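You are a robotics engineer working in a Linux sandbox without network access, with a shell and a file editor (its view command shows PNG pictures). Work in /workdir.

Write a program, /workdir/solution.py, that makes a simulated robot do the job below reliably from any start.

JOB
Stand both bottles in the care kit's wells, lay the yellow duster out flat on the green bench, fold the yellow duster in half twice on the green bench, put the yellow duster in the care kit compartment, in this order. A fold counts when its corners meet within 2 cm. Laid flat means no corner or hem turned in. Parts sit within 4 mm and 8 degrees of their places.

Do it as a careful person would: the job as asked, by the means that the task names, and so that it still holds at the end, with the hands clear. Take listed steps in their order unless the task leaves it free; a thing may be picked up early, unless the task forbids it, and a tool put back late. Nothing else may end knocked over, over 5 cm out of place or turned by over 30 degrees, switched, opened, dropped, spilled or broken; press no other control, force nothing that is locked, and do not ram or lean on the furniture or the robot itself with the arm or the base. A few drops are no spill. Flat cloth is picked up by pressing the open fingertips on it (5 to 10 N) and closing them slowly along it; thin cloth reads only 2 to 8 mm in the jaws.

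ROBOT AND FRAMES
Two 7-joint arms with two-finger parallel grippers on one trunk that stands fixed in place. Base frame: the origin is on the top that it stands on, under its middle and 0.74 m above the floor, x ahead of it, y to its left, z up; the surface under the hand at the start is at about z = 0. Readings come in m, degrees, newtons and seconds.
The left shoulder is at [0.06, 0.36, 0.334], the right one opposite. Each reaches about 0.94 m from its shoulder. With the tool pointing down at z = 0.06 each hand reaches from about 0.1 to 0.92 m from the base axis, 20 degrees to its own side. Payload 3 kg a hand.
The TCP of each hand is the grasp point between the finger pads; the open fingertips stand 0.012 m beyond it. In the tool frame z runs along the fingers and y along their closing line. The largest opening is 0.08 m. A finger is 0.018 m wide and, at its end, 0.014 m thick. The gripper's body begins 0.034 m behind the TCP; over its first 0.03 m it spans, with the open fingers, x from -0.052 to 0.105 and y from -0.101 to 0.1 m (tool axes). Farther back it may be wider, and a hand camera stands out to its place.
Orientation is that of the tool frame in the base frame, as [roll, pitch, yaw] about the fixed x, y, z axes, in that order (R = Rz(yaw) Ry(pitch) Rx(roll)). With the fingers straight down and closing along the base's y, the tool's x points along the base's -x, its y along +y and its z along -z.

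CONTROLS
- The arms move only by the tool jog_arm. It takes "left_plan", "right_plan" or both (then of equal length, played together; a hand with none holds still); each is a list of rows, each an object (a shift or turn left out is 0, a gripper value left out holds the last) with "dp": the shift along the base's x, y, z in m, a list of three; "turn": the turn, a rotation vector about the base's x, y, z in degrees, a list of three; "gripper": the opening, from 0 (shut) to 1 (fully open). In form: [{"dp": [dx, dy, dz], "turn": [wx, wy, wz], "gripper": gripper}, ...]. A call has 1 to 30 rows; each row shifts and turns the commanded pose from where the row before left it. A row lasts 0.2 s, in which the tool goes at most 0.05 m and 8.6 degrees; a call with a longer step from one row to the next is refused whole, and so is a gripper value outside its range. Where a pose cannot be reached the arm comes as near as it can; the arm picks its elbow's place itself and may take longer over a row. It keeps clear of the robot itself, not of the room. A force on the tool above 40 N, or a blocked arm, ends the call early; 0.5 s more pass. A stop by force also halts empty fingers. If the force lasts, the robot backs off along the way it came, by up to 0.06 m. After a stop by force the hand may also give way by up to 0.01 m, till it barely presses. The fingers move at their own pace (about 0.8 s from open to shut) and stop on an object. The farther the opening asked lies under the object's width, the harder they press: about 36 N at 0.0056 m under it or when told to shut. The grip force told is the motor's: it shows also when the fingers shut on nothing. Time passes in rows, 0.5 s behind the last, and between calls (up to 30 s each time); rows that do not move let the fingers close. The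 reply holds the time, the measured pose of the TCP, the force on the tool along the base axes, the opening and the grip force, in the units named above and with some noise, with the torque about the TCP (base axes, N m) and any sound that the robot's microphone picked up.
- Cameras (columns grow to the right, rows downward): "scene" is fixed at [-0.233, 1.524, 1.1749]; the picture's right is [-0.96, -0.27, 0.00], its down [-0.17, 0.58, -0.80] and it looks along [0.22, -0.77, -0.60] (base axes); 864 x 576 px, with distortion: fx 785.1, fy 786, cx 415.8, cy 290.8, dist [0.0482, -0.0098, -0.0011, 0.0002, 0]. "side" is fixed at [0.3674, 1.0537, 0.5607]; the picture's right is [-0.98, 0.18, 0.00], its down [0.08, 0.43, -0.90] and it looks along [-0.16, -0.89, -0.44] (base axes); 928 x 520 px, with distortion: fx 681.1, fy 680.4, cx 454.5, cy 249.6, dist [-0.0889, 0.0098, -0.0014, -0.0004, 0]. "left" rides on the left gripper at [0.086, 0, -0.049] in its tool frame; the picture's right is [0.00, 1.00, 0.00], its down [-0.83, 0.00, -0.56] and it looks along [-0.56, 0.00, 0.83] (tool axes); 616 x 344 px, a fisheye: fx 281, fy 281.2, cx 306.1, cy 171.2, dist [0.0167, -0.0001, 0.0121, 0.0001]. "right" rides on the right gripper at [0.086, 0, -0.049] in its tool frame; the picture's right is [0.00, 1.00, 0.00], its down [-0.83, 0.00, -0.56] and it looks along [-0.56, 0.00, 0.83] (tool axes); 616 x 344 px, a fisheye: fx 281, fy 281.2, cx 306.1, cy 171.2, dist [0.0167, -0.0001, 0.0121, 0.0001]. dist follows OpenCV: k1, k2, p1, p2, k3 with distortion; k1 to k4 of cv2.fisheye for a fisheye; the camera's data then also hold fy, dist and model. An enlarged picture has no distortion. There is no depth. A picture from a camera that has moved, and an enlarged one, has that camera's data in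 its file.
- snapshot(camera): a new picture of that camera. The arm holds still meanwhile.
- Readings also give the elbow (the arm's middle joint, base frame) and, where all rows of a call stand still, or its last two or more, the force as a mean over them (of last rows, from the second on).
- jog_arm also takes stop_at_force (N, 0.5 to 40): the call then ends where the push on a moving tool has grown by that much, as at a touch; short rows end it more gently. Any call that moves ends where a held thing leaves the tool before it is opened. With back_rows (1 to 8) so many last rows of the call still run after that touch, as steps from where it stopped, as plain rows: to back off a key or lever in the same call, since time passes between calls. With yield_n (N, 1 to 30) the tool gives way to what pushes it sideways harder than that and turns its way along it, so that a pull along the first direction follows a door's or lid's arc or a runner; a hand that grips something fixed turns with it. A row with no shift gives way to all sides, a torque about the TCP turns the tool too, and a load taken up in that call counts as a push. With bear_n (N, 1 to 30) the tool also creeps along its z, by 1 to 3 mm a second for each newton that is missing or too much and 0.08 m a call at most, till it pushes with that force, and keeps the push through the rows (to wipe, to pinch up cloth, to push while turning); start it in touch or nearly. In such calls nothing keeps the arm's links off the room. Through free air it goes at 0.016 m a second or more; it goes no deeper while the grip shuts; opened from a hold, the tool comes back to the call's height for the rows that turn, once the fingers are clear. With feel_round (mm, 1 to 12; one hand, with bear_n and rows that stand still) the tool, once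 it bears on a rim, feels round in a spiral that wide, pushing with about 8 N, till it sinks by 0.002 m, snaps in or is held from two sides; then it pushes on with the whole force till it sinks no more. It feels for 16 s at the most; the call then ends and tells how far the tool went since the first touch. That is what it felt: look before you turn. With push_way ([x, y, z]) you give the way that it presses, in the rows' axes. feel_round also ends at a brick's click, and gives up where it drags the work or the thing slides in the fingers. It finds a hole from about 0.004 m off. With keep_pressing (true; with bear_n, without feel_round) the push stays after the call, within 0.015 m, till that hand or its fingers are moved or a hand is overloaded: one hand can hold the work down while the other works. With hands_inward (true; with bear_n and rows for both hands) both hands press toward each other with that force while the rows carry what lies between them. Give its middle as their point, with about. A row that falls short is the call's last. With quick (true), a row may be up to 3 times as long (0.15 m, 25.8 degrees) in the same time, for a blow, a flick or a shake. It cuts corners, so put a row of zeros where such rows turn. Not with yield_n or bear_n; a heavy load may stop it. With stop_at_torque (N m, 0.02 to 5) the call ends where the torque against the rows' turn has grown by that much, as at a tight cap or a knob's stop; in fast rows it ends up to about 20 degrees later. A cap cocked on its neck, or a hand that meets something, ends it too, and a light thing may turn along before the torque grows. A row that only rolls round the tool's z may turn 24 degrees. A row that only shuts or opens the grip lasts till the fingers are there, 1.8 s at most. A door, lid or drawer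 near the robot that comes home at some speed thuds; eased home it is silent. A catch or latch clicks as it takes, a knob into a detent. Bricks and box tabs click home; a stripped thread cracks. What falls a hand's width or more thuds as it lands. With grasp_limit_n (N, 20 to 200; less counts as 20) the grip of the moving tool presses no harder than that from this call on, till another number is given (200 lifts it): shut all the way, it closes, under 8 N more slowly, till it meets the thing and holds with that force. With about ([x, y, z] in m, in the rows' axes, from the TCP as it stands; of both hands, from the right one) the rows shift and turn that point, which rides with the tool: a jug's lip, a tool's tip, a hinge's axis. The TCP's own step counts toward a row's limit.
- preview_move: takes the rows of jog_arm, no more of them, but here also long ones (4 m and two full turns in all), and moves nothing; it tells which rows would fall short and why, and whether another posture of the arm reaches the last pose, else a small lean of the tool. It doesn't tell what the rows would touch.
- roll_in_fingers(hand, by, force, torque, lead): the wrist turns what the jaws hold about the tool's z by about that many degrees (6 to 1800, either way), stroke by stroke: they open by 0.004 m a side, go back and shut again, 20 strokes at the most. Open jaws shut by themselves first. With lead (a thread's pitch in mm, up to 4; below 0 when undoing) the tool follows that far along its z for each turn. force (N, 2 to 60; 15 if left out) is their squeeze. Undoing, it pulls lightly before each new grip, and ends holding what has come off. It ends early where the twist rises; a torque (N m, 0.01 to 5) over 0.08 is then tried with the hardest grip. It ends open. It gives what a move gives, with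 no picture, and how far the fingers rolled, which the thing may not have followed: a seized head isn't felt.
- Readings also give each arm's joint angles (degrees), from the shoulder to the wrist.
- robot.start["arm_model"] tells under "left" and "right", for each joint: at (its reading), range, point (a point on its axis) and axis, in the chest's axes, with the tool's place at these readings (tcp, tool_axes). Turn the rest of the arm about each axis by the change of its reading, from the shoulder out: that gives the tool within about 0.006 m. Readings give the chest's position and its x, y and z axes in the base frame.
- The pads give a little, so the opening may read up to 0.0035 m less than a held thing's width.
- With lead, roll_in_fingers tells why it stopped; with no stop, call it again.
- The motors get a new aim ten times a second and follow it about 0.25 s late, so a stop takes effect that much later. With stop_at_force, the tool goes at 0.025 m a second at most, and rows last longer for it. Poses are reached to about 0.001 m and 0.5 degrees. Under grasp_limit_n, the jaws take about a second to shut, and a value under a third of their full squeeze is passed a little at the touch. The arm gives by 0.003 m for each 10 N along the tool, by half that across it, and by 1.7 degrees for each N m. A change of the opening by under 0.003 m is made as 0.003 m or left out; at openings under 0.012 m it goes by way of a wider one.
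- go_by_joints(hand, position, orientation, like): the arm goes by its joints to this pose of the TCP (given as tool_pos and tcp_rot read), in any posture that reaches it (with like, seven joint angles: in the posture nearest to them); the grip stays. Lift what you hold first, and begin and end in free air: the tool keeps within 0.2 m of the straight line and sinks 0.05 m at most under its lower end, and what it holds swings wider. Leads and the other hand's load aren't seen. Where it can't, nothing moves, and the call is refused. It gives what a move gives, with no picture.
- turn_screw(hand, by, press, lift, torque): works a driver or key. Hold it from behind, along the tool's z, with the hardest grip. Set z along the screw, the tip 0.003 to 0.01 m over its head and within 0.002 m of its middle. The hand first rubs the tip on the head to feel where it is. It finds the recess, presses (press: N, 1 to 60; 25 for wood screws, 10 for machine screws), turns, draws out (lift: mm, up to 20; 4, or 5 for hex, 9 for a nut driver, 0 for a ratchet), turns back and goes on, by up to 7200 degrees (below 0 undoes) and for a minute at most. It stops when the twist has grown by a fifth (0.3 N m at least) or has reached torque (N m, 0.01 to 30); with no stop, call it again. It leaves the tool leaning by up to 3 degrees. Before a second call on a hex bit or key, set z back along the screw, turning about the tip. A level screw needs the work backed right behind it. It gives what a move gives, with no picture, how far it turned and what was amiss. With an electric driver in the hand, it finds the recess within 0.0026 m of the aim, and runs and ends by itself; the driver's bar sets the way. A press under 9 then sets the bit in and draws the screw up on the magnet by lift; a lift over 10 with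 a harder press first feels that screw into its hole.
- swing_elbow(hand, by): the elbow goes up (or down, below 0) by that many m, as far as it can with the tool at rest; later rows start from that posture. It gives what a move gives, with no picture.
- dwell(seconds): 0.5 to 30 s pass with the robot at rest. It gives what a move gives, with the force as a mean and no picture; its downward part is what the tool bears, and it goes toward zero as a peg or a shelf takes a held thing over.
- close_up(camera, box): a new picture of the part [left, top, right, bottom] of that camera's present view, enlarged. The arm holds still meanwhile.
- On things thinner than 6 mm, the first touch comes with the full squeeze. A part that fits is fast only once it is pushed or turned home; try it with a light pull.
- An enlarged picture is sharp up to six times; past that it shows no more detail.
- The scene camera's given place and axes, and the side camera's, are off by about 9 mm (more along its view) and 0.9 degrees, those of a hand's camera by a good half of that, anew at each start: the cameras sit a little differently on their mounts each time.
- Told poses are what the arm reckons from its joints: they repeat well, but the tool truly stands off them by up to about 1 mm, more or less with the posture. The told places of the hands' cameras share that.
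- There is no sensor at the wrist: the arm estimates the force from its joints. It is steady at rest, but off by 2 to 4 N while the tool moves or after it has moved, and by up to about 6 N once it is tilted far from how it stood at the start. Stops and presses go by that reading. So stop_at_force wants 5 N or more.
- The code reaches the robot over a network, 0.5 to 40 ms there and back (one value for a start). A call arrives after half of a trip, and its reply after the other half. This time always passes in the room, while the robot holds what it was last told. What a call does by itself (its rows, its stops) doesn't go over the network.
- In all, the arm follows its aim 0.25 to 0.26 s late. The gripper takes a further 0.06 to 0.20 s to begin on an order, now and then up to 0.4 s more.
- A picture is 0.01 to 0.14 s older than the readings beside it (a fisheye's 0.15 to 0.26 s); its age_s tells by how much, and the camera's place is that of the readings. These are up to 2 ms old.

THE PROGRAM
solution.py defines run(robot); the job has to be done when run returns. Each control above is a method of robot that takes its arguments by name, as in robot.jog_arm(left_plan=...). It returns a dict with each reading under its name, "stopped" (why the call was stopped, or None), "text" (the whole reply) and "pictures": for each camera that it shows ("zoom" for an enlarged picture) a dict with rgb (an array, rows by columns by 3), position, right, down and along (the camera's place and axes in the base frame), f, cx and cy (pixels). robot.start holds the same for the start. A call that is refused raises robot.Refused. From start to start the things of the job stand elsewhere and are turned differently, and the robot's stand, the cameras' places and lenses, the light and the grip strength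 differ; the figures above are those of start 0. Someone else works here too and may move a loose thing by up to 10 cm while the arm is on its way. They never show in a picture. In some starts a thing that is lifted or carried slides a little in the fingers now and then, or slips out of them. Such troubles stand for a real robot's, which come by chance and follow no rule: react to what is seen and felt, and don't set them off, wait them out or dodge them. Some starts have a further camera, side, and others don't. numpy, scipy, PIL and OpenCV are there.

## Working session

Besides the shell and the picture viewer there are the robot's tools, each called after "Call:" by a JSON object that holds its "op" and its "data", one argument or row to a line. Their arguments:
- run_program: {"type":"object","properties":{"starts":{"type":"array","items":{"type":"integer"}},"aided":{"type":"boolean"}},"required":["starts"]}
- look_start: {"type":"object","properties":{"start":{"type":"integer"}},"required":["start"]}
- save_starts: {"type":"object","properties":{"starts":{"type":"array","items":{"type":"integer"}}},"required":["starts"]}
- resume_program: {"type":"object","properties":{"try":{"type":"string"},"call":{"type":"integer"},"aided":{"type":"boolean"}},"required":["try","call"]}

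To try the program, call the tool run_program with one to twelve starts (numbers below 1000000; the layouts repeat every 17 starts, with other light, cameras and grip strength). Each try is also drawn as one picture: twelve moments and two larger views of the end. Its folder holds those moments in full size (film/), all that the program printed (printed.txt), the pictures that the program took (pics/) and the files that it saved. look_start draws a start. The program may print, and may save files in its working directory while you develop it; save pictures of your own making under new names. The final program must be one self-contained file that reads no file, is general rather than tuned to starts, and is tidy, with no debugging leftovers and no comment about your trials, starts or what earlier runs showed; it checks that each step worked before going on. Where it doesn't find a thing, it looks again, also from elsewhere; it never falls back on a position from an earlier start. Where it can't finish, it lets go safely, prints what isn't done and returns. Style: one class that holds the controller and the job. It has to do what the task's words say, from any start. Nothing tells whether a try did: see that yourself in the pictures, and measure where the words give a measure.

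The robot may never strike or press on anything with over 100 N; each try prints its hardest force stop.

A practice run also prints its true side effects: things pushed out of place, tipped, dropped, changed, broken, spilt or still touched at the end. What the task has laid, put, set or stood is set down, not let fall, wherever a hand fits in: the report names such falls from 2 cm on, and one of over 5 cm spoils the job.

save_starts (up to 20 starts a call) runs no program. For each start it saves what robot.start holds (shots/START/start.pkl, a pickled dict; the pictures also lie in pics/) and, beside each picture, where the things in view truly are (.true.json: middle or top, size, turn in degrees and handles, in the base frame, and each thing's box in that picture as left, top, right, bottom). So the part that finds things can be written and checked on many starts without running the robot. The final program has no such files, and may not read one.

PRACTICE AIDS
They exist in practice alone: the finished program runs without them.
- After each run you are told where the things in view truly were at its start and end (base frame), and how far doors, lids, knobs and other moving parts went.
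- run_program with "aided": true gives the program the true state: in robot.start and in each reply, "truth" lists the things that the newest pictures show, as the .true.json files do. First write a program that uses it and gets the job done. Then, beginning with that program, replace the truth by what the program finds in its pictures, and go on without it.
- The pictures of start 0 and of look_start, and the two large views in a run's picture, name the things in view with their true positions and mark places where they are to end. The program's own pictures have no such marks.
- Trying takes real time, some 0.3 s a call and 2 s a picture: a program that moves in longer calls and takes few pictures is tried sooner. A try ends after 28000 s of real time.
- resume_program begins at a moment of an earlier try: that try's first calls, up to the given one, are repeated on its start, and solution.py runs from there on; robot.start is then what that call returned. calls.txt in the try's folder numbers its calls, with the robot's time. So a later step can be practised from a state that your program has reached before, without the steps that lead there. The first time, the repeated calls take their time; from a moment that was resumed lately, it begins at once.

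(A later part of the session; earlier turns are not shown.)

```bash
cd /workdir; for d in runs/076_start*; do echo "== $d: $(grep 'RES note' $d/log.txt | awk '{printf "%s:%s(%s) ", $4, $6, $NF}')"; grep -E "RES (RESULT|trouble|MOVED|travel|refused)|leant" $d/log.txt | cut -c1-170; done
```

```text
== runs/076_start204: hang:0.134(151) hang:0.271(235) hem:0.314(330) hang:0.27(507) tips:0.296(598) hem:0.256(702) hang:0.303(836) hem:0.3(910) hem:0.735(1141) wipe:0.841(1249) tug:0.805(1287) hem:0.851(1337) tug:0.989(1445) fold1:1.003(1496) F1:0.508(1591) fold2:0.508(1600) F2:0.257(1766) hang:0.257(1786) hem:0.288(1874) hang:0.288(2036) hang:0.334(2126) hem:0.32(2242) 
RES MOVED yellow oil bottle [0.651, -0.307, 0.049] [0.653, -0.316, 0.05] 4
RES MOVED yellow oil bottle [0.653, -0.316, 0.05] [0.651, -0.313, 0.049] 0
RES MOVED yellow oil bottle [0.651, -0.313, 0.049] [0.489, -0.45, 0.087] 0
RES MOVED yellow oil bottle [0.489, -0.45, 0.087] [0.465, -0.478, 0.087] 0
RES MOVED yellow oil bottle [0.465, -0.478, 0.087] [0.466, -0.478, 0.054] 0
RES MOVED white polish bottle [0.6, -0.467, 0.057] [0.488, -0.378, 0.095] 0
RES MOVED white polish bottle [0.488, -0.378, 0.095] [0.453, -0.382, 0.095] 0
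RES MOVED white polish bottle [0.453, -0.382, 0.095] [0.454, -0.383, 0.062] 0
RES refused it found no way there; nothing moved right [ 0.301  0.015  0.1    1.288 10.     0.     0.044] [ 56.078  11.374   0.    143.395  15.529  31.986  41.112] [28.8,
RES refused it found no way there; nothing moved right [ 0.301  0.015  0.1    1.288 10.     0.     0.044] [ 56.078  11.374   0.    143.395  15.529  31.986  41.112] [42.1,
RES refused it found no way there; nothing moved right [ 0.301  0.015  0.1    1.288 10.     0.     0.044] [ 56.078  11.374   0.    143.395  15.529  31.986  41.112] [49.2,
RES refused it found no way there; nothing moved left [  0.581   0.022   0.1     1.288 -10.      0.      0.044] [ 33.215  29.359  -0.    117.359 -13.155  25.603  45.994] 
RES refused it found no way there; nothing moved left [  0.581   0.022   0.1     1.288 -10.      0.      0.044] [ 33.215  29.359  -0.    117.359 -13.155  25.603  45.994] 
RES travel failed {'left': array([  0.581,   0.022,   0.063,   1.288, -10.   ,   0.   ,   0.044]), 'right': array([ 0.301,  0.015,  0.063,  1.288, 10.   ,  0.   ,  0.044]
RES RESULT F1  d01 d23 d12 d30 d02 d13 [314. 318.   9.   2. 318. 314.] [0.162 0.32 ] 0.97
RES RESULT F2  d01 d23 d12 d30 d02 d13 [23. 19. 13. 39. 29. 30.] [0.17  0.173] 0.87
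== runs/076_start205: hang:0.17(135) hem:0.386(274) hem:0.825(415) tug:0.903(534) hem:0.926(576) fold1:1.007(678) F1:0.491(774) fold2:0.491(787) F2:0.249(923) hang:0.25(949) hang:0.207(1053) tips:0.274(1151) hem:0.332(1249) hem:0.513(1465) wipe:0.939(1587) tug:0.942(1615) tug:0.979(1651) fold1:0.996(1691) F1:0.505(1795) fold2:0.505(1808) F2:0.28(1975) hang:0.281(2003) hang:0.137(2112) tips:0.257(2244) 
RES MOVED yellow oil bottle [0.542, -0.187, 0.049] [0.543, -0.184, 0.049] 1
RES MOVED yellow oil bottle [0.543, -0.184, 0.049] [0.588, -0.48, 0.087] 1
RES MOVED yellow oil bottle [0.588, -0.48, 0.087] [0.594, -0.525, 0.087] 1
RES MOVED yellow oil bottle [0.594, -0.525, 0.087] [0.559, -0.516, 0.087] 1
RES MOVED yellow oil bottle [0.559, -0.516, 0.087] [0.56, -0.516, 0.079] 1
RES MOVED yellow oil bottle [0.56, -0.516, 0.079] [0.558, -0.517, 0.054] 0
RES MOVED white polish bottle [0.46, -0.298, 0.057] [0.46, -0.295, 0.057] 1
RES MOVED white polish bottle [0.46, -0.295, 0.057] [0.588, -0.428, 0.094] 1
RES MOVED white polish bottle [0.588, -0.427, 0.094] [0.553, -0.419, 0.095] 1
RES MOVED white polish bottle [0.553, -0.419, 0.095] [0.554, -0.419, 0.062] 1
RES RESULT F1  d01 d23 d12 d30 d02 d13 [ 12.  21. 319. 316. 310. 324.] [0.161 0.323] 0.93
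RES RESULT F2  d01 d23 d12 d30 d02 d13 [30.  7. 12. 18. 23. 13.] [0.161 0.166] 0.93
RES refused it found no way there; nothing moved right [ 0.5   -0.13   0.3   81.858  0.     0.     0.062] [ 27.602  -6.556  -0.    131.185   0.002  55.381 -54.261] [-0.2,
RES refused it found no way there; nothing moved right [  0.501   0.11    0.1   163.715  20.      0.      0.044] [ 48.832  32.869  -0.    110.336 -34.724  33.006 -86.108]
RES refused it found no way there; nothing moved right [  0.501   0.11    0.1   163.715  20.      0.      0.044] [ 48.832  32.869  -0.    110.336 -34.724  33.006 -86.108]
RES refused it found no way there; nothing moved right [  0.501   0.11    0.1   163.715  20.      0.      0.044] [ 48.832  32.869  -0.    110.336 -34.724  33.006 -86.108]
RES refused it found no way there; nothing moved right [  0.501   0.11    0.1   163.715  20.      0.      0.044] [ 48.832  32.869  -0.    110.336 -34.724  33.006 -86.108]
RES refused it found no way there; nothing moved right [  0.501   0.11    0.1   163.715  20.      0.      0.044] [ 48.832  32.869  -0.    110.336 -34.724  33.006 -86.108]
RES travel failed {'left': array([ 0.232,  0.126,  0.064, 16.591, 20.   ,  0.   ,  0.044]), 'right': array([  0.501,   0.11 ,   0.064, 163.715,  20.   ,   0.   ,   0.044]
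RES refused it found no way there; nothing moved right [  0.501   0.11    0.1   163.715  20.      0.      0.044] [ 48.832  32.869  -0.    110.336 -34.724  33.006 -86.108]
RES refused it found no way there; nothing moved right [  0.501   0.11    0.1   163.715  20.      0.      0.044] [ 48.832  32.869  -0.    110.336 -34.724  33.006 -86.108]
RES refused it found no way there; nothing moved right [  0.501   0.11    0.1   163.715  20.      0.      0.044] [ 48.832  32.869  -0.    110.336 -34.724  33.006 -86.108]
RES refused it found no way there; nothing moved right [  0.501   0.11    0.1   163.715  20.      0.      0.044] [ 48.832  32.869  -0.    110.336 -34.724  33.006 -86.108]
RES refused it found no way there; nothing moved right [  0.501   0.11    0.1   163.715  20.      0.      0.044] [ 48.832  32.869  -0.    110.336 -34.724  33.006 -86.108]
RES travel failed {'left': array([ 0.232,  0.126,  0.064, 16.591, 20.   ,  0.   ,  0.044]), 'right': array([  0.501,   0.11 ,   0.064, 163.715,  20.   ,   0.   ,   0.044]
RES refused it found no way there; nothing moved right [  0.501   0.11    0.1   163.715  20.      0.      0.044] [ 48.832  32.869  -0.    110.336 -34.724  33.006 -86.108]
RES refused it found no way there; nothing moved right [  0.501   0.11    0.1   163.715  20.      0.      0.044] [ 48.832  32.869  -0.    110.336 -34.724  33.006 -86.108]
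RES refused it found no way there; nothing moved right [  0.501   0.11    0.1   163.715  20.      0.      0.044] [ 48.832  32.869  -0.    110.336 -34.724  33.006 -86.108]
RES refused it found no way there; nothing moved right [  0.501   0.11    0.1   163.715  20.      0.      0.044] [ 48.832  32.869  -0.    110.336 -34.724  33.006 -86.108]
RES refused it found no way there; nothing moved right [  0.501   0.11    0.1   163.715  20.      0.      0.044] [ 48.832  32.869  -0.    110.336 -34.724  33.006 -86.108]
RES travel failed {'left': array([ 0.232,  0.126,  0.064, 16.591, 20.   ,  0.   ,  0.044]), 'right': array([  0.501,   0.11 ,   0.064, 163.715,  20.   ,   0.   ,   0.044]
RES refused it found no way there; nothing moved right [  0.501   0.11    0.1   163.715  20.      0.      0.044] [ 48.832  32.869  -0.    110.336 -34.724  33.006 -86.108]
RES refused it found no way there; nothing moved right [  0.501   0.11    0.1   163.715  20.      0.      0.044] [ 48.832  32.869  -0.    110.336 -34.724  33.006 -86.108]
RES refused it found no way there; nothing moved right [  0.501   0.11    0.1   163.715  20.      0.      0.044] [ 48.832  32.869  -0.    110.336 -34.724  33.006 -86.108]
RES refused it found no way there; nothing moved right [  0.501   0.11    0.1   163.715  20.      0.      0.044] [ 48.832  32.869  -0.    110.336 -34.724  33.006 -86.108]
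RES refused it found no way there; nothing moved right [  0.501   0.11    0.1   163.715  20.      0.      0.044] [ 48.832  32.869  -0.    110.336 -34.724  33.006 -86.108]
RES travel failed {'left': array([ 0.232,  0.126,  0.064, 16.591, 20.   ,  0.   ,  0.044]), 'right': array([  0.501,   0.11 ,   0.064, 163.715,  20.   ,   0.   ,   0.044]
RES refused it found no way there; nothing moved right [  0.491   0.14    0.1   136.256 -10.      0.      0.05 ] [ 47.554  36.746  -0.    101.478  14.885  42.531 -99.769]
RES RESULT F1  d01 d23 d12 d30 d02 d13 [318. 318.   5.  19. 323. 313.] [0.163 0.322] 0.95
RES RESULT F2  d01 d23 d12 d30 d02 d13 [16. 46. 50. 21. 66.  7.] [0.176 0.184] 0.86
== runs/076_start206: hang:0.159(124) hem:0.474(209) hang:0.377(361) hang:0.304(443) hem:0.46(553) wipe:0.819(666) wipe:0.837(693) hem:0.843(719) wipe:0.823(825) wipe:0.864(851) hem:0.868(883) wipe:0.935(981) tug:0.939(1011) hem:0.988(1056) tug:0.969(1177) fold1:1.002(1214) F1:0.508(1329) fold2:0.508(1342) F2:0.264(1507) hang:0.263(1529) hem:0.319(1621) hem:0.379(1759) hang:0.416(2005) hang:0.264(2098) hang:0.345(2198) hem:0.375(2268) 
RES MOVED yellow oil bottle [0.499, -0.166, 0.049] [0.373, -0.278, 0.088] 1
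RES MOVED yellow oil bottle [0.373, -0.278, 0.088] [0.331, -0.278, 0.087] 1
RES MOVED yellow oil bottle [0.331, -0.278, 0.087] [0.331, -0.278, 0.054] 1
RES MOVED white polish bottle [0.529, -0.301, 0.057] [0.292, -0.297, 0.095] 0
RES MOVED white polish bottle [0.292, -0.297, 0.095] [0.243, -0.314, 0.095] 0
RES MOVED white polish bottle [0.243, -0.314, 0.095] [0.243, -0.315, 0.062] 0
RES refused it found no way there; nothing moved left [   0.528   -0.079    0.1   -175.714   10.       0.       0.044] [  43.872   32.296   -0.     111.446  -14.806   30.
RES RESULT F1  d01 d23 d12 d30 d02 d13 [ 15.  20. 312. 314. 326. 300.] [0.161 0.325] 0.96
RES RESULT F2  d01 d23 d12 d30 d02 d13 [21.  6. 28. 12. 12. 31.] [0.163 0.172] 0.93
== runs/076_start207: hang:0.165(189) hang:0.322(270) hang:0.254(384) hem:0.356(466) hang:0.333(607) hem:0.324(676) hem:0.424(797) hem:0.484(1004) wipe:0.983(1118) tug:0.995(1150) fold1:1.018(1188) F1:0.514(1281) fold2:0.514(1293) F2:0.257(1477) slide:0.257(1497) F2:0.259(1535) slide:0.259(1574) F2:0.259(1596) slide:0.259(1634) F2:0.259(1661) slide:0.259(1698) F2:0.26(1722) slide:0.26(1758) F2:0.26(1781) slide:0.26(1814) F2:0.26(1838) slide:0.26(1876) F2:0.259(1901) slide:0.259(1939) F2:0.259(1962) slide:0.259(2000) hang:0.26(2041) hem:0.336(2161) 
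RES MOVED yellow oil bottle [0.355, -0.189, 0.049] [0.417, -0.413, 0.085] 0
RES MOVED yellow oil bottle [0.417, -0.413, 0.085] [0.378, -0.417, 0.084] 0
RES MOVED yellow oil bottle [0.378, -0.417, 0.084] [0.379, -0.417, 0.079] 1
RES MOVED yellow oil bottle [0.379, -0.417, 0.079] [0.375, -0.414, 0.054] 1
RES MOVED white polish bottle [0.606, -0.42, 0.057] [0.61, -0.417, 0.057] 0
RES MOVED white polish bottle [0.612, -0.416, 0.057] [0.397, -0.284, 0.095] 1
RES MOVED white polish bottle [0.397, -0.284, 0.095] [0.386, -0.32, 0.095] 1
RES MOVED white polish bottle [0.386, -0.32, 0.095] [0.386, -0.319, 0.062] 0
RES RESULT F1  d01 d23 d12 d30 d02 d13 [  6.   7. 317. 314. 320. 311.] [0.164 0.326] 0.95
RES RESULT F2  d01 d23 d12 d30 d02 d13 [10. 14.  3.  9. 11. 15.] [0.163 0.166] 0.94
RES RESULT F2  d01 d23 d12 d30 d02 d13 [ 9. 14.  3.  9. 11. 14.] [0.165 0.166] 0.94
RES RESULT F2  d01 d23 d12 d30 d02 d13 [ 9. 15.  4.  9. 12. 14.] [0.166 0.166] 0.94
RES RESULT F2  d01 d23 d12 d30 d02 d13 [ 9. 14.  3.  9. 11. 14.] [0.165 0.166] 0.94
RES RESULT F2  d01 d23 d12 d30 d02 d13 [ 9. 15.  4.  9. 12. 14.] [0.165 0.166] 0.94
RES RESULT F2  d01 d23 d12 d30 d02 d13 [ 9. 15.  4.  8. 12. 13.] [0.165 0.166] 0.94
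RES RESULT F2  d01 d23 d12 d30 d02 d13 [ 9. 14.  3.  9. 11. 14.] [0.166 0.166] 0.94
RES RESULT F2  d01 d23 d12 d30 d02 d13 [10. 15.  3.  9. 12. 15.] [0.165 0.166] 0.94
RES RESULT F2  d01 d23 d12 d30 d02 d13 [10. 15.  3.  8. 12. 14.] [0.165 0.166] 0.94
== runs/076_start209: hang:0.141(212) hang:0.388(311) tips:0.33(394) hem:0.413(508) tug:0.89(654) wipe:0.931(689) hem:0.933(724) wipe:0.893(830) hem:0.906(859) wipe:0.858(955) hem:0.858(997) hem:0.918(1126) wipe:0.984(1234) hem:0.978(1267) fold1:0.989(1378) F1:0.5(1478) hem:0.501(1514) wipe:0.767(1620) hem:0.792(1662) wipe:0.731(1791) wipe:0.751(1817) tug:0.736(1851) hem:0.756(1907) wipe:0.87(2042) wipe:0.899(2072) hem:0.915(2110) wipe:0.961(2225) hem:0.956(2262) wipe:0.864(2376) 
RES MOVED yellow oil bottle [0.594, -0.472, 0.049] [0.63, -0.469, 0.019] 86
RES MOVED yellow oil bottle [0.63, -0.469, 0.019] [0.62, -0.469, 0.015] 90
RES trouble the yellow oil bottle is not in its well
RES MOVED white polish bottle [0.495, -0.244, 0.057] [0.303, -0.481, 0.095] 1
RES MOVED white polish bottle [0.302, -0.483, 0.095] [0.302, -0.483, 0.062] 1
RES RESULT F1  d01 d23 d12 d30 d02 d13 [ 18.  27. 315. 318. 331. 301.] [0.16  0.329] 0.95
RES MOVED wooden care kit [0.269, -0.376, 0.015] [0.26, -0.391, 0.015] 0
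RES MOVED white polish bottle [0.302, -0.483, 0.062] [0.292, -0.498, 0.062] 0
RES refused it found no way there; nothing moved right [ 0.5  -0.37  0.3   0.   10.    0.    0.08] [ -1.229 -10.666  -0.    133.783  -0.237  66.881  -1.114] [26.9, -0.2, 
RES refused it found no way there; nothing moved right [  0.463  -0.044   0.1   162.029 -10.      0.      0.044] [  36.669   19.251    0.     130.503   13.653   36.859 -1
== runs/076_start211: hang:0.151(181) hang:0.258(290) tips:0.355(373) hang:0.321(483) tips:0.383(558) hem:0.355(658) hem:0.376(846) wipe:0.782(964) hem:0.798(1004) tug:0.854(1196) tug:0.959(1253) hem:0.963(1311) tug:0.928(1427) fold1:0.993(1462) F1:0.501(1544) hem:0.501(1576) hem:0.339(1817) hem:0.333(1975) hang:0.437(2281) 
RES MOVED yellow oil bottle [0.574, -0.353, 0.049] [0.346, -0.461, 0.087] 1
RES MOVED yellow oil bottle [0.346, -0.461, 0.087] [0.305, -0.437, 0.087] 1
RES MOVED yellow oil bottle [0.305, -0.437, 0.087] [0.305, -0.437, 0.054] 1
RES MOVED white polish bottle [0.577, -0.212, 0.057] [0.558, -0.242, 0.057] 1
RES MOVED white polish bottle [0.56, -0.24, 0.057] [0.412, -0.432, 0.095] 1
RES MOVED white polish bottle [0.412, -0.432, 0.095] [0.394, -0.4, 0.095] 1
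RES MOVED white polish bottle [0.394, -0.4, 0.095] [0.393, -0.399, 0.085] 1
RES MOVED wooden care kit [0.307, -0.326, 0.015] [0.31, -0.327, 0.015] 0
RES MOVED white polish bottle [0.393, -0.399, 0.085] [0.395, -0.399, 0.062] 0
RES refused it found no way there; nothing moved left [  0.522   0.188   0.1   -86.211  20.      0.      0.05 ] [ 24.415  18.71   -0.    130.892 -26.112  43.225 -40.635] 
RES refused it found no way there; nothing moved left [  0.522   0.188   0.1   -86.211  20.      0.      0.05 ] [ 24.415  18.71   -0.    130.892 -26.112  43.225 -40.635] 
RES refused it found no way there; nothing moved left [  0.522   0.188   0.1   -86.211  20.      0.      0.05 ] [ 24.415  18.71   -0.    130.892 -26.112  43.225 -40.635] 
RES refused it found no way there; nothing moved left [  0.522   0.188   0.1   -86.211  20.      0.      0.05 ] [ 24.415  18.71   -0.    130.892 -26.112  43.225 -40.635] 
RES refused it found no way there; nothing moved left [  0.522   0.188   0.1   -86.211  20.      0.      0.05 ] [ 24.415  18.71   -0.    130.892 -26.112  43.225 -40.635] 
RES travel failed {'left': array([  0.522,   0.188,   0.064, -86.211,  20.   ,   0.   ,   0.05 ]), 'right': array([ 0.294,  0.173,  0.062, 93.789,  0.   ,  0.   ,  0.05 ]
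RES refused it found no way there; nothing moved left [  0.582  -0.024   0.1    10.996 -20.      0.      0.044] [ 36.797  32.351  -0.    112.77  -35.986  25.545  79.246] 
RES refused it found no way there; nothing moved left [  0.582  -0.024   0.1    10.996 -20.      0.      0.044] [ 36.797  32.351  -0.    112.77  -35.986  25.545  79.246] 
RES refused it found no way there; nothing moved left [  0.582  -0.024   0.1    10.996 -20.      0.      0.044] [ 36.797  32.351  -0.    112.77  -35.986  25.545  79.246] 
RES refused it found no way there; nothing moved right [ 0.291 -0.06   0.1    5.554 20.     0.     0.044] [ 48.753   6.467   0.    149.466  20.971  40.861  25.265] [41.6,
RES RESULT F1  d01 d23 d12 d30 d02 d13 [ 28.   7. 282. 310. 308. 284.] [0.162 0.321] 0.95
== runs/076_start212: hang:0.168(139) hem:0.44(232) hem:0.423(387) hem:0.671(649) tug:0.976(737) fold1:0.993(774) F1:0.51(873) fold2:0.51(883) F2:0.266(1063) hang:0.266(1089) hem:0.279(1205) hem:0.287(1487) hem:0.323(1709) hang:0.317(1971) hem:0.329(2072) hang:0.298(2264) 
RES MOVED yellow oil bottle [0.576, -0.247, 0.049] [0.451, -0.417, 0.087] 0
RES MOVED yellow oil bottle [0.451, -0.417, 0.087] [0.412, -0.416, 0.087] 0
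RES MOVED yellow oil bottle [0.412, -0.416, 0.087] [0.412, -0.416, 0.054] 0
RES MOVED white polish bottle [0.646, -0.447, 0.057] [0.367, -0.336, 0.095] 1
RES MOVED white polish bottle [0.368, -0.336, 0.094] [0.367, -0.335, 0.062] 1
RES RESULT F1  d01 d23 d12 d30 d02 d13 [316. 308.   5.   9. 316. 308.] [0.163 0.323] 0.97
RES RESULT F2  d01 d23 d12 d30 d02 d13 [17. 14. 13. 18. 30.  5.] [0.163 0.174] 0.94
== runs/076_start213: hang:0.165(142) hem:0.318(240) hem:0.374(371) hem:0.597(527) tug:0.838(638) tug:0.879(676) hem:0.885(722) tug:0.805(845) tug:0.802(889) hem:0.808(925) fold1:0.997(1054) F1:0.511(1159) fold2:0.511(1168) F2:0.263(1321) hang:0.263(1347) hang:0.2(1451) hang:0.17(1547) tips:0.282(1662) hem:0.497(1816) wipe:0.923(1924) hang:0.946(2000) hem:0.386(2077) tug:0.832(2223) tug:0.871(2267) wipe:0.89(2307) 
RES MOVED yellow oil bottle [0.55, -0.256, 0.049] [0.308, -0.427, 0.087] 0
RES MOVED yellow oil bottle [0.308, -0.427, 0.087] [0.27, -0.453, 0.087] 0
RES MOVED yellow oil bottle [0.27, -0.453, 0.087] [0.218, -0.473, 0.086] 0
RES MOVED yellow oil bottle [0.218, -0.473, 0.086] [0.219, -0.473, 0.054] 0
RES MOVED white polish bottle [0.41, -0.125, 0.057] [0.357, -0.424, 0.094] 0
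RES MOVED white polish bottle [0.357, -0.424, 0.094] [0.349, -0.47, 0.094] 0
RES MOVED white polish bottle [0.349, -0.47, 0.094] [0.313, -0.499, 0.094] 0
RES MOVED white polish bottle [0.313, -0.499, 0.094] [0.313, -0.5, 0.062] 0
RES refused it found no way there; nothing moved right [  0.472   0.069   0.1   162.395   0.      0.      0.044] [  46.164   27.731    0.     117.506    0.005   34.772 -1
RES RESULT F1  d01 d23 d12 d30 d02 d13 [  3.   6. 317. 314. 319. 312.] [0.162 0.321] 0.97
RES RESULT F2  d01 d23 d12 d30 d02 d13 [55.  3. 33. 32. 34. 33.] [0.174 0.174] 0.86
RES refused it found no way there; nothing moved right [  0.601   0.141   0.1    -1.703 -20.      0.      0.044] [ 44.149  44.704  -0.     91.102 -26.867  32.89   67.125]
RES refused it found no way there; nothing moved right [  0.601   0.141   0.1    -1.703 -20.      0.      0.044] [ 44.149  44.704  -0.     91.102 -26.867  32.89   67.125]
RES refused it found no way there; nothing moved right [  0.601   0.141   0.1    -1.703 -20.      0.      0.044] [ 44.149  44.704  -0.     91.102 -26.867  32.89   67.125]
RES refused it found no way there; nothing moved left [ 0.322  0.144  0.1    3.644 20.     0.     0.044] [ 35.767   1.865   0.    156.031  19.944  39.541  22.038] [26.0, 
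RES refused it found no way there; nothing moved left [ 0.322  0.144  0.1    3.644 20.     0.     0.044] [ 35.767   1.865   0.    156.031  19.944  39.541  22.038] [21.3, 
RES travel failed {'left': array([ 0.322,  0.144,  0.064,  3.644, 20.   ,  0.   ,  0.044]), 'right': array([  0.601,   0.141,   0.064,  -1.703, -20.   ,   0.   ,   0.044]
RES refused it found no way there; nothing moved left [ 0.322  0.144  0.1    3.644 20.     0.     0.044] [ 35.752   1.856   0.    156.042  19.938  39.541  22.028] [21.3, 
RES refused it found no way there; nothing moved left [ 0.322  0.144  0.1    3.644 20.     0.     0.044] [ 35.752   1.856   0.    156.042  19.938  39.541  22.028] [32.5, 
RES refused it found no way there; nothing moved right [  0.601   0.141   0.1    -1.703 -20.      0.      0.044] [ 44.141  44.691  -0.     91.127 -26.874  32.877  67.126]
RES refused it found no way there; nothing moved left [ 0.322  0.144  0.1    3.644 20.     0.     0.044] [ 35.752   1.856   0.    156.042  19.938  39.541  22.028] [26.7, 
RES refused it found no way there; nothing moved right [  0.601   0.141   0.1    -1.703 -20.      0.      0.044] [ 44.141  44.691  -0.     91.127 -26.874  32.877  67.126]
RES travel failed {'left': array([ 0.322,  0.144,  0.064,  3.644, 20.   ,  0.   ,  0.044]), 'right': array([  0.601,   0.141,   0.064,  -1.703, -20.   ,   0.   ,   0.044]
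== runs/076_start215: hang:0.16(126) hem:0.261(220) hang:0.346(534) hang:0.337(625) tips:0.304(708) hang:0.26(822) hang:0.256(911) hem:0.285(1003) hem:0.659(1190) hem:0.463(1273) wipe:0.787(1480) wipe:0.791(1504) hem:0.793(1539) wipe:0.866(1697) tug:0.917(1732) tug:0.923(1765) hem:0.976(1799) tug:0.964(1909) fold1:1.002(1941) F1:0.181(2035) hem:0.186(2064) 
RES MOVED yellow oil bottle [0.553, -0.401, 0.049] [0.315, -0.315, 0.087] 0
RES MOVED yellow oil bottle [0.315, -0.315, 0.087] [0.275, -0.348, 0.087] 0
RES MOVED yellow oil bottle [0.275, -0.348, 0.087] [0.275, -0.348, 0.054] 0
RES MOVED white polish bottle [0.419, -0.225, 0.057] [0.276, -0.411, 0.094] 0
RES MOVED white polish bottle [0.276, -0.411, 0.094] [0.225, -0.431, 0.095] 0
RES MOVED white polish bottle [0.225, -0.431, 0.095] [0.225, -0.431, 0.062] 1
RES refused it found no way there; nothing moved left [   0.496    0.023    0.1   -125.17    10.       0.       0.05 ] [ 39.089  22.691  -0.    125.875 -18.299  33.481 -7
RES RESULT F1  d01 d23 d12 d30 d02 d13 [ 38.  60. 278. 290. 284. 291.] [0.069 0.322] 0.81
RES refused it found no way there; nothing moved right [  0.499   0.144   0.1   155.817   0.      0.      0.044] [  48.922   37.777   -0.      99.472   -0.006   42.75  -1
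RES refused it found no way there; nothing moved right [  0.476   0.166   0.1   135.311 -10.      0.      0.044] [ 49.984  38.101   0.     99.155  14.731  42.873 -96.156]
RES refused it found no way there; nothing moved right [  0.476   0.166   0.1   135.311 -10.      0.      0.044] [ 49.984  38.101   0.     99.155  14.731  42.873 -96.156]
RES refused it found no way there; nothing moved right [  0.476   0.166   0.1   135.311 -10.      0.      0.044] [ 49.984  38.101   0.     99.155  14.731  42.873 -96.156]
RES refused it found no way there; nothing moved left [ 0.218  0.167  0.1   -2.574 20.     0.     0.044] [ 13.976 -12.374  35.559 171.     34.87   39.486  14.3  ] [0.7, -
RES refused it found no way there; nothing moved left [ 0.218  0.167  0.1   -2.574 20.     0.     0.044] [ 13.976 -12.374  35.559 171.     34.87   39.486  14.3  ] [40.9, 
RES travel failed {'left': array([ 0.218,  0.167,  0.064, -2.574, 20.   ,  0.   ,  0.044]), 'right': array([  0.476,   0.166,   0.063, 135.311, -10.   ,   0.   ,   0.044]
== runs/076_start218: hang:0.18(129) tips:0.377(224) hang:0.302(333) hem:0.483(428) hem:0.456(581) hem:0.469(717) hem:0.467(845) tug:0.913(951) tug:0.918(988) hem:0.956(1030) tug:0.933(1159) tug:0.978(1195) hem:0.975(1242) wipe:0.922(1400) tug:0.93(1433) tug:0.932(1469) hem:0.94(1513) wipe:0.844(1665) hem:0.863(1700) wipe:0.971(1804) wipe:0.972(1833) hem:0.976(1870) wipe:0.986(1967) tug:0.99(1994) hem:0.988(2026) wipe:0.936(2151) hem:0.938(2187) fold1:1.0(2273) F1:0.504(2372) fold2:0.504(2387) F2:0.251(2573) slide:0.251(2592) F2:0.254(2641) drag:0.254(2661) IN:0.226(2752) slide:0.226(2761) IN:0.226(2790) DONE:0.226(2795) 
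RES MOVED yellow oil bottle [0.619, -0.329, 0.049] [0.346, -0.22, 0.088] 1
RES MOVED yellow oil bottle [0.346, -0.22, 0.088] [0.325, -0.211, 0.087] 1
RES MOVED yellow oil bottle [0.325, -0.211, 0.087] [0.316, -0.258, 0.088] 1
RES MOVED yellow oil bottle [0.316, -0.258, 0.088] [0.317, -0.258, 0.054] 1
RES MOVED white polish bottle [0.415, -0.06, 0.057] [0.257, -0.252, 0.094] 0
RES MOVED white polish bottle [0.257, -0.252, 0.094] [0.228, -0.3, 0.094] 0
RES MOVED white polish bottle [0.228, -0.3, 0.094] [0.229, -0.3, 0.062] 0
RES refused it found no way there; nothing moved right [  0.551   0.144   0.1   181.423  20.      0.      0.044] [  46.705   39.465   -0.     100.53   -30.061   29.012 -1
RES RESULT F1  d01 d23 d12 d30 d02 d13 [  6.   2. 316. 318. 319. 315.] [0.16 0.32] 0.98
RES RESULT F2  d01 d23 d12 d30 d02 d13 [17.  9. 12. 16. 25.  8.] [0.161 0.172] 0.9
RES RESULT F2  d01 d23 d12 d30 d02 d13 [17.  9. 11. 15. 23.  8.] [0.163 0.17 ] 0.91
RES RESULT IN  d01 d23 d12 d30 d02 d13 [14.  7. 14. 18. 25.  9.] [0.145 0.181] 0.85
RES RESULT IN  d01 d23 d12 d30 d02 d13 [14.  7. 20. 18. 25. 15.] [0.145 0.173] 0.9
== runs/076_start219: hang:0.188(131) hang:0.406(236) hem:0.323(303) hang:0.335(564) tips:0.301(664) hem:0.389(772) hem:0.746(969) wipe:0.896(1088) tug:0.901(1120) tug:0.934(1165) wipe:0.944(1205) hem:0.975(1258) wipe:0.846(1408) tug:0.84(1441) tug:0.872(1485) hem:0.915(1527) tug:0.963(1654) fold1:1.007(1694) F1:0.507(1792) fold2:0.507(1802) F2:0.245(1941) slide:0.245(1958) F2:0.245(1992) drag:0.245(2006) IN:0.229(2078) DONE:0.229(2082) 
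RES MOVED yellow oil bottle [0.265, -0.373, 0.049] [0.428, -0.275, 0.087] 0
RES MOVED yellow oil bottle [0.428, -0.275, 0.087] [0.378, -0.275, 0.087] 0
RES MOVED yellow oil bottle [0.378, -0.275, 0.087] [0.378, -0.275, 0.054] 0
RES MOVED white polish bottle [0.501, -0.387, 0.057] [0.508, -0.282, 0.095] 0
RES MOVED white polish bottle [0.508, -0.282, 0.095] [0.473, -0.283, 0.094] 0
RES MOVED white polish bottle [0.473, -0.283, 0.094] [0.473, -0.284, 0.062] 0
RES MOVED wooden care kit [0.435, -0.182, 0.015] [0.436, -0.21, 0.015] 0
RES MOVED white polish bottle [0.472, -0.285, 0.062] [0.468, -0.316, 0.062] 0
RES MOVED yellow oil bottle [0.378, -0.276, 0.054] [0.373, -0.301, 0.054] 0
RES RESULT F1  d01 d23 d12 d30 d02 d13 [ 10.   2. 312. 316. 316. 312.] [0.162 0.319] 0.97
RES RESULT F2  d01 d23 d12 d30 d02 d13 [20. 22. 14.  7. 25. 18.] [0.162 0.162] 0.93
RES RESULT F2  d01 d23 d12 d30 d02 d13 [21. 21. 13.  9. 26. 18.] [0.161 0.162] 0.93
RES RESULT IN  d01 d23 d12 d30 d02 d13 [20. 22. 19.  4. 23. 18.] [0.16  0.172] 0.82
== runs/076_start220: hang:0.148(124) hang:0.277(218) hang:0.217(304) hang:0.261(399) tips:0.282(509) hem:0.458(619) wipe:0.698(772) tug:0.7(818) hem:0.698(855) tug:0.822(974) tug:0.832(1015) hem:0.819(1061) tug:0.97(1181) tug:0.99(1221) fold1:0.999(1258) F1:0.521(1373) hem:0.523(1407) hang:0.224(1500) hang:0.224(1584) tips:0.329(1681) hem:0.418(1766) wipe:0.726(1876) hem:0.724(1909) tug:0.855(2023) hem:0.884(2073) wipe:0.951(2214) tug:0.955(2236) fold1:1.002(2271) F1:0.508(2376) fold2:0.508(2392) F2:0.277(2540) 
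RES MOVED yellow oil bottle [0.525, -0.328, 0.049] [0.413, -0.32, 0.088] 2
RES MOVED yellow oil bottle [0.413, -0.32, 0.088] [0.373, -0.32, 0.087] 2
RES MOVED yellow oil bottle [0.373, -0.32, 0.087] [0.374, -0.32, 0.054] 1
RES MOVED white polish bottle [0.63, -0.385, 0.057] [0.356, -0.252, 0.094] 1
RES MOVED white polish bottle [0.356, -0.252, 0.094] [0.293, -0.222, 0.094] 1
RES MOVED white polish bottle [0.293, -0.222, 0.094] [0.293, -0.269, 0.095] 1
RES MOVED white polish bottle [0.293, -0.269, 0.095] [0.294, -0.269, 0.062] 1
RES refused it found no way there; nothing moved right [  0.475  -0.072   0.1   -80.486  45.      0.      0.05 ] [ 25.959  18.875  -0.    135.439  79.468  43.617  37.06 ]
RES refused it found no way there; nothing moved right [  0.475  -0.072   0.1   -80.486  45.      0.      0.05 ] [ 25.959  18.875  -0.    135.439  79.468  43.617  37.06 ]
RES refused it found no way there; nothing moved right [  0.475  -0.072   0.1   -80.486  45.      0.      0.05 ] [ 25.959  18.875  -0.    135.439  79.468  43.617  37.06 ]
RES refused it found no way there; nothing moved left [  0.285  -0.104   0.1   -80.486   0.      0.      0.05 ] [ 64.111  17.994   0.    134.399  -0.01   27.605 -16.366] 
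RES refused it found no way there; nothing moved left [  0.285  -0.104   0.1   -80.486   0.      0.      0.05 ] [ 64.111  17.994   0.    134.399  -0.01   27.605 -16.366] 
RES travel failed {'left': array([  0.285,  -0.104,   0.062, -80.486,   0.   ,   0.   ,   0.05 ]), 'right': array([  0.475,  -0.072,   0.063, -80.486,  45.   ,   0.   ,  
RES refused it found no way there; nothing moved right [  0.484   0.087   0.1   179.201   0.      0.      0.044] [  46.476   30.518   -0.     112.554    0.001   36.93  -1
RES RESULT F1  d01 d23 d12 d30 d02 d13 [313. 316.  33.  16. 331. 298.] [0.168 0.333] 0.92
  !! stopped in row 13 (right hand): the arm was blocked (forearm on something outside); the commanded pose is now the measured one ['the right forearm leant on something
  !! None ['the right forearm leant on something, up to 12 N', 'hardest press of base, trunk or arm so far: 33 N'] q=[31.0, 30.0, -0.4, 130.8, 0.1, 19.1, 89.7] [65.4, 19.
RES RESULT F1  d01 d23 d12 d30 d02 d13 [317. 314.   3.  11. 319. 312.] [0.162 0.323] 0.97
RES RESULT F2  d01 d23 d12 d30 d02 d13 [16. 24. 21. 18. 21. 32.] [0.172 0.173] 0.92
```

```bash
cd /workdir && sed -n 1,60p runs/076_start209/log.txt | cut -c1-330
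```

```text
   truth [[0.286, 0.183, 0.001], [0.349, 0.121, 0.001], [0.288, 0.165, 0.001], [0.268, 0.29, 0.007]] open 0.15 top 0.06 sides [0.088 0.075 0.127 0.109]
  #1 jog_arm rt=3 t=2.6 | l10 [0.4199, 0.3304, 0.4006] F=[1.6, -0.4, -1.7] o=0.0801 g=0.0 | r10 [0.4195, -0.3301, 0.4004] F=[0.1, -2.0, -1.4] o=0.0801 g=0.3
  #2 close_up rt=6 t=None
  #3 close_up rt=7 t=None
  #4 jog_arm rt=11 t=5.3 | l10 [0.4494, 0.2201, 0.3301] F=[0.3, 4.4, -0.9] o=0.0801 g=0.0 | r10 [0.4492, -0.2204, 0.3301] F=[0.8, 0.5, 1.0] o=0.0801 g=0.1
  #5 close_up rt=15 t=None
  #6 close_up rt=17 t=None
  #7 jog_arm rt=20 t=8.8 | l14 [0.4002, 0.3606, 0.3] F=[1.5, 0.4, 2.4] o=0.0801 g=0.1 | r14 [0.3997, -0.3613, 0.3003] F=[0.2, 1.6, -1.2] o=0.0801 g=0.1
  #8 close_up rt=23 t=None
  #9 close_up rt=26 t=None
  #10 jog_arm rt=28 t=10.7 | l6 [0.4402, 0.2005, 0.3595] F=[1.4, 1.4, -1.0] o=0.0801 g=0.1 | r6 [0.4398, -0.2009, 0.3604] F=[1.2, -2.1, -1.6] o=0.0801 g=0.0
  #11 close_up rt=31 t=None
  #12 close_up rt=33 t=None
   kit score 0.12307340651750565 [  0.268  -0.372 -99.   ] [(array([  0.27 ,  -0.374, -97.98 ]), np.float32(0.33824238))]
   bottle fits None [(array([ 0.594, -0.468]), np.float32(0.536252))]
   bottle fits None [(array([ 0.495, -0.242]), np.float32(0.80677134))]
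  #13 go_by_joints rt=59 t=19.6
   swing left [ 0.5   0.37  0.3   0.   10.    0.    0.08] [ -1.202 -10.667  -0.    133.789  -0.226  66.879  -1.1  ] [-0.6, -10.7, -0.8, 133.7, 0.0, 67.0, -1.5] [-0.     0.001  0.    -0.065  0.1    0.396  0.   ] None
  #14 go_by_joints rt=63 t=22.3
   swing right [ 0.594 -0.429  0.126 90.    50.     0.     0.08 ] [  5.369  23.86   -0.    123.279 -61.8    59.93  -38.622] [5.8, 23.9, -0.3, 123.2, -61.7, 60.1, -38.4] [ 0.     0.    -0.    -0.206  0.2    0.146  0.   ] None
  #15 close_up rt=65 t=None
   bottle fits [ 0.594 -0.468] [(array([ 0.593, -0.469]), np.float32(0.9263103)), (array([ 0.593, -0.469]), np.float32(1.0671402))]
  #16 jog_arm rt=67 t=23.7 | r4 [0.5929, -0.469, 0.0942] F=[-1.9, 0.0, 2.1] o=0.0598 g=0.0
  #17 jog_arm rt=69 t=25.4 | r3 [0.5929, -0.4689, 0.0942] F=[-2.1, 0.0, 2.3] o=0.0196 g=38.2
  #18 jog_arm rt=72 t=26.8 | r30 [0.5821, -0.4678, 0.1325] F=[-1.0, -0.5, 0.0] o=0.0 g=29.4
  !! stopped in row 5 (right hand): the held thing left the tool; the commanded pose is now the measured one [] q=[-0.6, -10.7, -0.6, 133.7, -0.3, 67.0, -1.0] [3.5, 21.9, -2.4, 125.4, -62.5, 58.3, -38.9]
  #19 jog_arm rt=74 t=28.7 | r4 [0.5837, -0.4295, 0.1644] F=[0.6, 1.2, 0.8] o=0.0399 g=0.0
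  #20 go_by_joints rt=77 t=30.5
   swing right [ 0.582 -0.424  0.298 90.    26.     0.     0.08 ] [  0.415  -0.904  -0.    126.347 -30.847  58.761 -72.326] [-0.6, -0.9, 0.9, 126.4, -30.9, 58.6, -72.1] [-0.    -0.001  0.    -0.154  0.     0.186 -0.04 ] None
  #21 jog_arm rt=80 t=32.1 | r1 [0.582, -0.4241, 0.298] F=[-1.1, 0.6, -1.7] o=0.0801 g=0.0
  #22 close_up rt=81 t=None
   bottle fits [ 0.582 -0.468] [(array([ 0.594, -0.471]), np.float32(0.7257151)), (array([ 0.588, -0.469]), np.float32(0.50669837))]
  #23 go_by_joints rt=85 t=34.2
   swing right [ 0.5  -0.37  0.3  90.    0.    0.    0.08] [ -1.315 -16.296   0.    141.424  -0.005  54.873 -91.309] [-1.6, -16.3, 0.3, 141.5, 0.3, 54.8, -91.6] [-0.   0.  -0.   0.1 -0.2  0.   0. ] None
  #24 go_by_joints rt=88 t=36.4
   swing right [ 0.594 -0.433  0.126 90.    50.     0.     0.08 ] [  4.955  23.798   0.    123.396 -62.115  59.706 -38.687] [5.2, 23.9, -0.2, 123.4, -62.2, 59.8, -38.6] [-0.    -0.    -0.     0.047  0.2    0.073  0.   ] None
  #25 close_up rt=90 t=None
   bottle fits [ 0.594 -0.471] [(array([ 0.594, -0.471]), np.float32(0.937734)), (array([ 0.594, -0.471]), np.float32(1.082979))]
  #26 jog_arm rt=92 t=37.8 | r4 [0.5935, -0.4714, 0.094] F=[-1.4, -0.4, 1.1] o=0.0598 g=0.1
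  #27 jog_arm rt=94 t=39.5 | r3 [0.5936, -0.4714, 0.094] F=[-1.5, -0.2, 1.2] o=0.0199 g=38.4
  #28 jog_arm rt=97 t=41.6 | r30 [0.5446, -0.4693, 0.1323] F=[-1.0, 1.3, 0.3] o=0.0 g=29.0
  !! stopped in row 9 (right hand): the held thing left the tool; the commanded pose is now the measured one [] q=[-0.6, -10.7, -0.6, 133.7, -0.3, 67.0, -1.0] [3.3, 19.9, -2.0, 128.3, -56.4, 62.5, -35.4]
RES MOVED yellow oil bottle [0.594, -0.472, 0.049] [0.63, -0.469, 0.019] 86
  #29 jog_arm rt=100 t=43.4 | r4 [0.5524, -0.4315, 0.1646] F=[-0.4, 0.9, 1.8] o=0.0399 g=0.1
RES MOVED yellow oil bottle [0.63, -0.469, 0.019] [0.62, -0.469, 0.015] 90
  #30 go_by_joints rt=102 t=45.0
   swing right [ 0.556 -0.427  0.298 75.    26.     0.     0.08 ] [  0.466  -1.865  -0.    126.371 -27.641  65.617 -60.687] [0.1, -1.9, 0.3, 126.4, -27.6, 65.5, -60.7] [ 0.    -0.     0.    -0.077 -0.1    0.093 -0.04 ] None
  #31 jog_arm rt=103 t=46.2 | r1 [0.5563, -0.4268, 0.2984] F=[-0.3, 1.7, -0.1] o=0.0801 g=0.1
  #32 close_up rt=104 t=None
   bottle fits [ 0.545 -0.469] [(array([ 0.632, -0.47 ]), np.float32(0.34960282))]
  #33 go_by_joints rt=107 t=48.7
   swing right [  0.5   -0.37   0.3  110.     0.     0.     0.08] [  -1.314  -16.294    0.     141.422   -0.005   54.873 -111.308] [-0.1, -16.2, -1.2, 141.4, -0.3, 55.0, -111.0] [-0.    -0.001 -0.    -0.1   -0.1   -0.1    0.   ] None
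  #34 go_by_joints rt=110 t=51.3
   swing right [  0.618  -0.434   0.126 110.     50.      0.      0.08 ] [  1.834  22.039  -0.    126.895 -80.096  47.634 -41.569] [4.2, 22.0, -2.5, 127.0, -79.5, 46.6, -41.5] [-0.     0.    -0.    -0.061 -0.2    0.22   0.   ] None
  #35 close_up rt=112 t=None
   bottle fits [ 0.632 -0.47 ] [(array([ 0.645, -0.466]), np.float32(0.38618535)), (array([ 0.634, -0.469]), np.float32(0.62143296))]
  #36 jog_arm rt=113 t=52.7 | r4 [0.6347, -0.4693, 0.0938] F=[-3.2, 1.7, 1.3] o=0.0598 g=0.1
  #37 jog_arm rt=115 t=54.6 | r3 [0.6347, -0.4692, 0.0938] F=[-3.2, 1.7, 1.3] o=0.0 g=29.6
  #38 jog_arm rt=117 t=56.6 | r4 [0.6207, -0.4338, 0.1265] F=[-4.0, 0.2, 2.7] o=0.0595 g=0.1
  #39 go_by_joints rt=121 t=59.5
```

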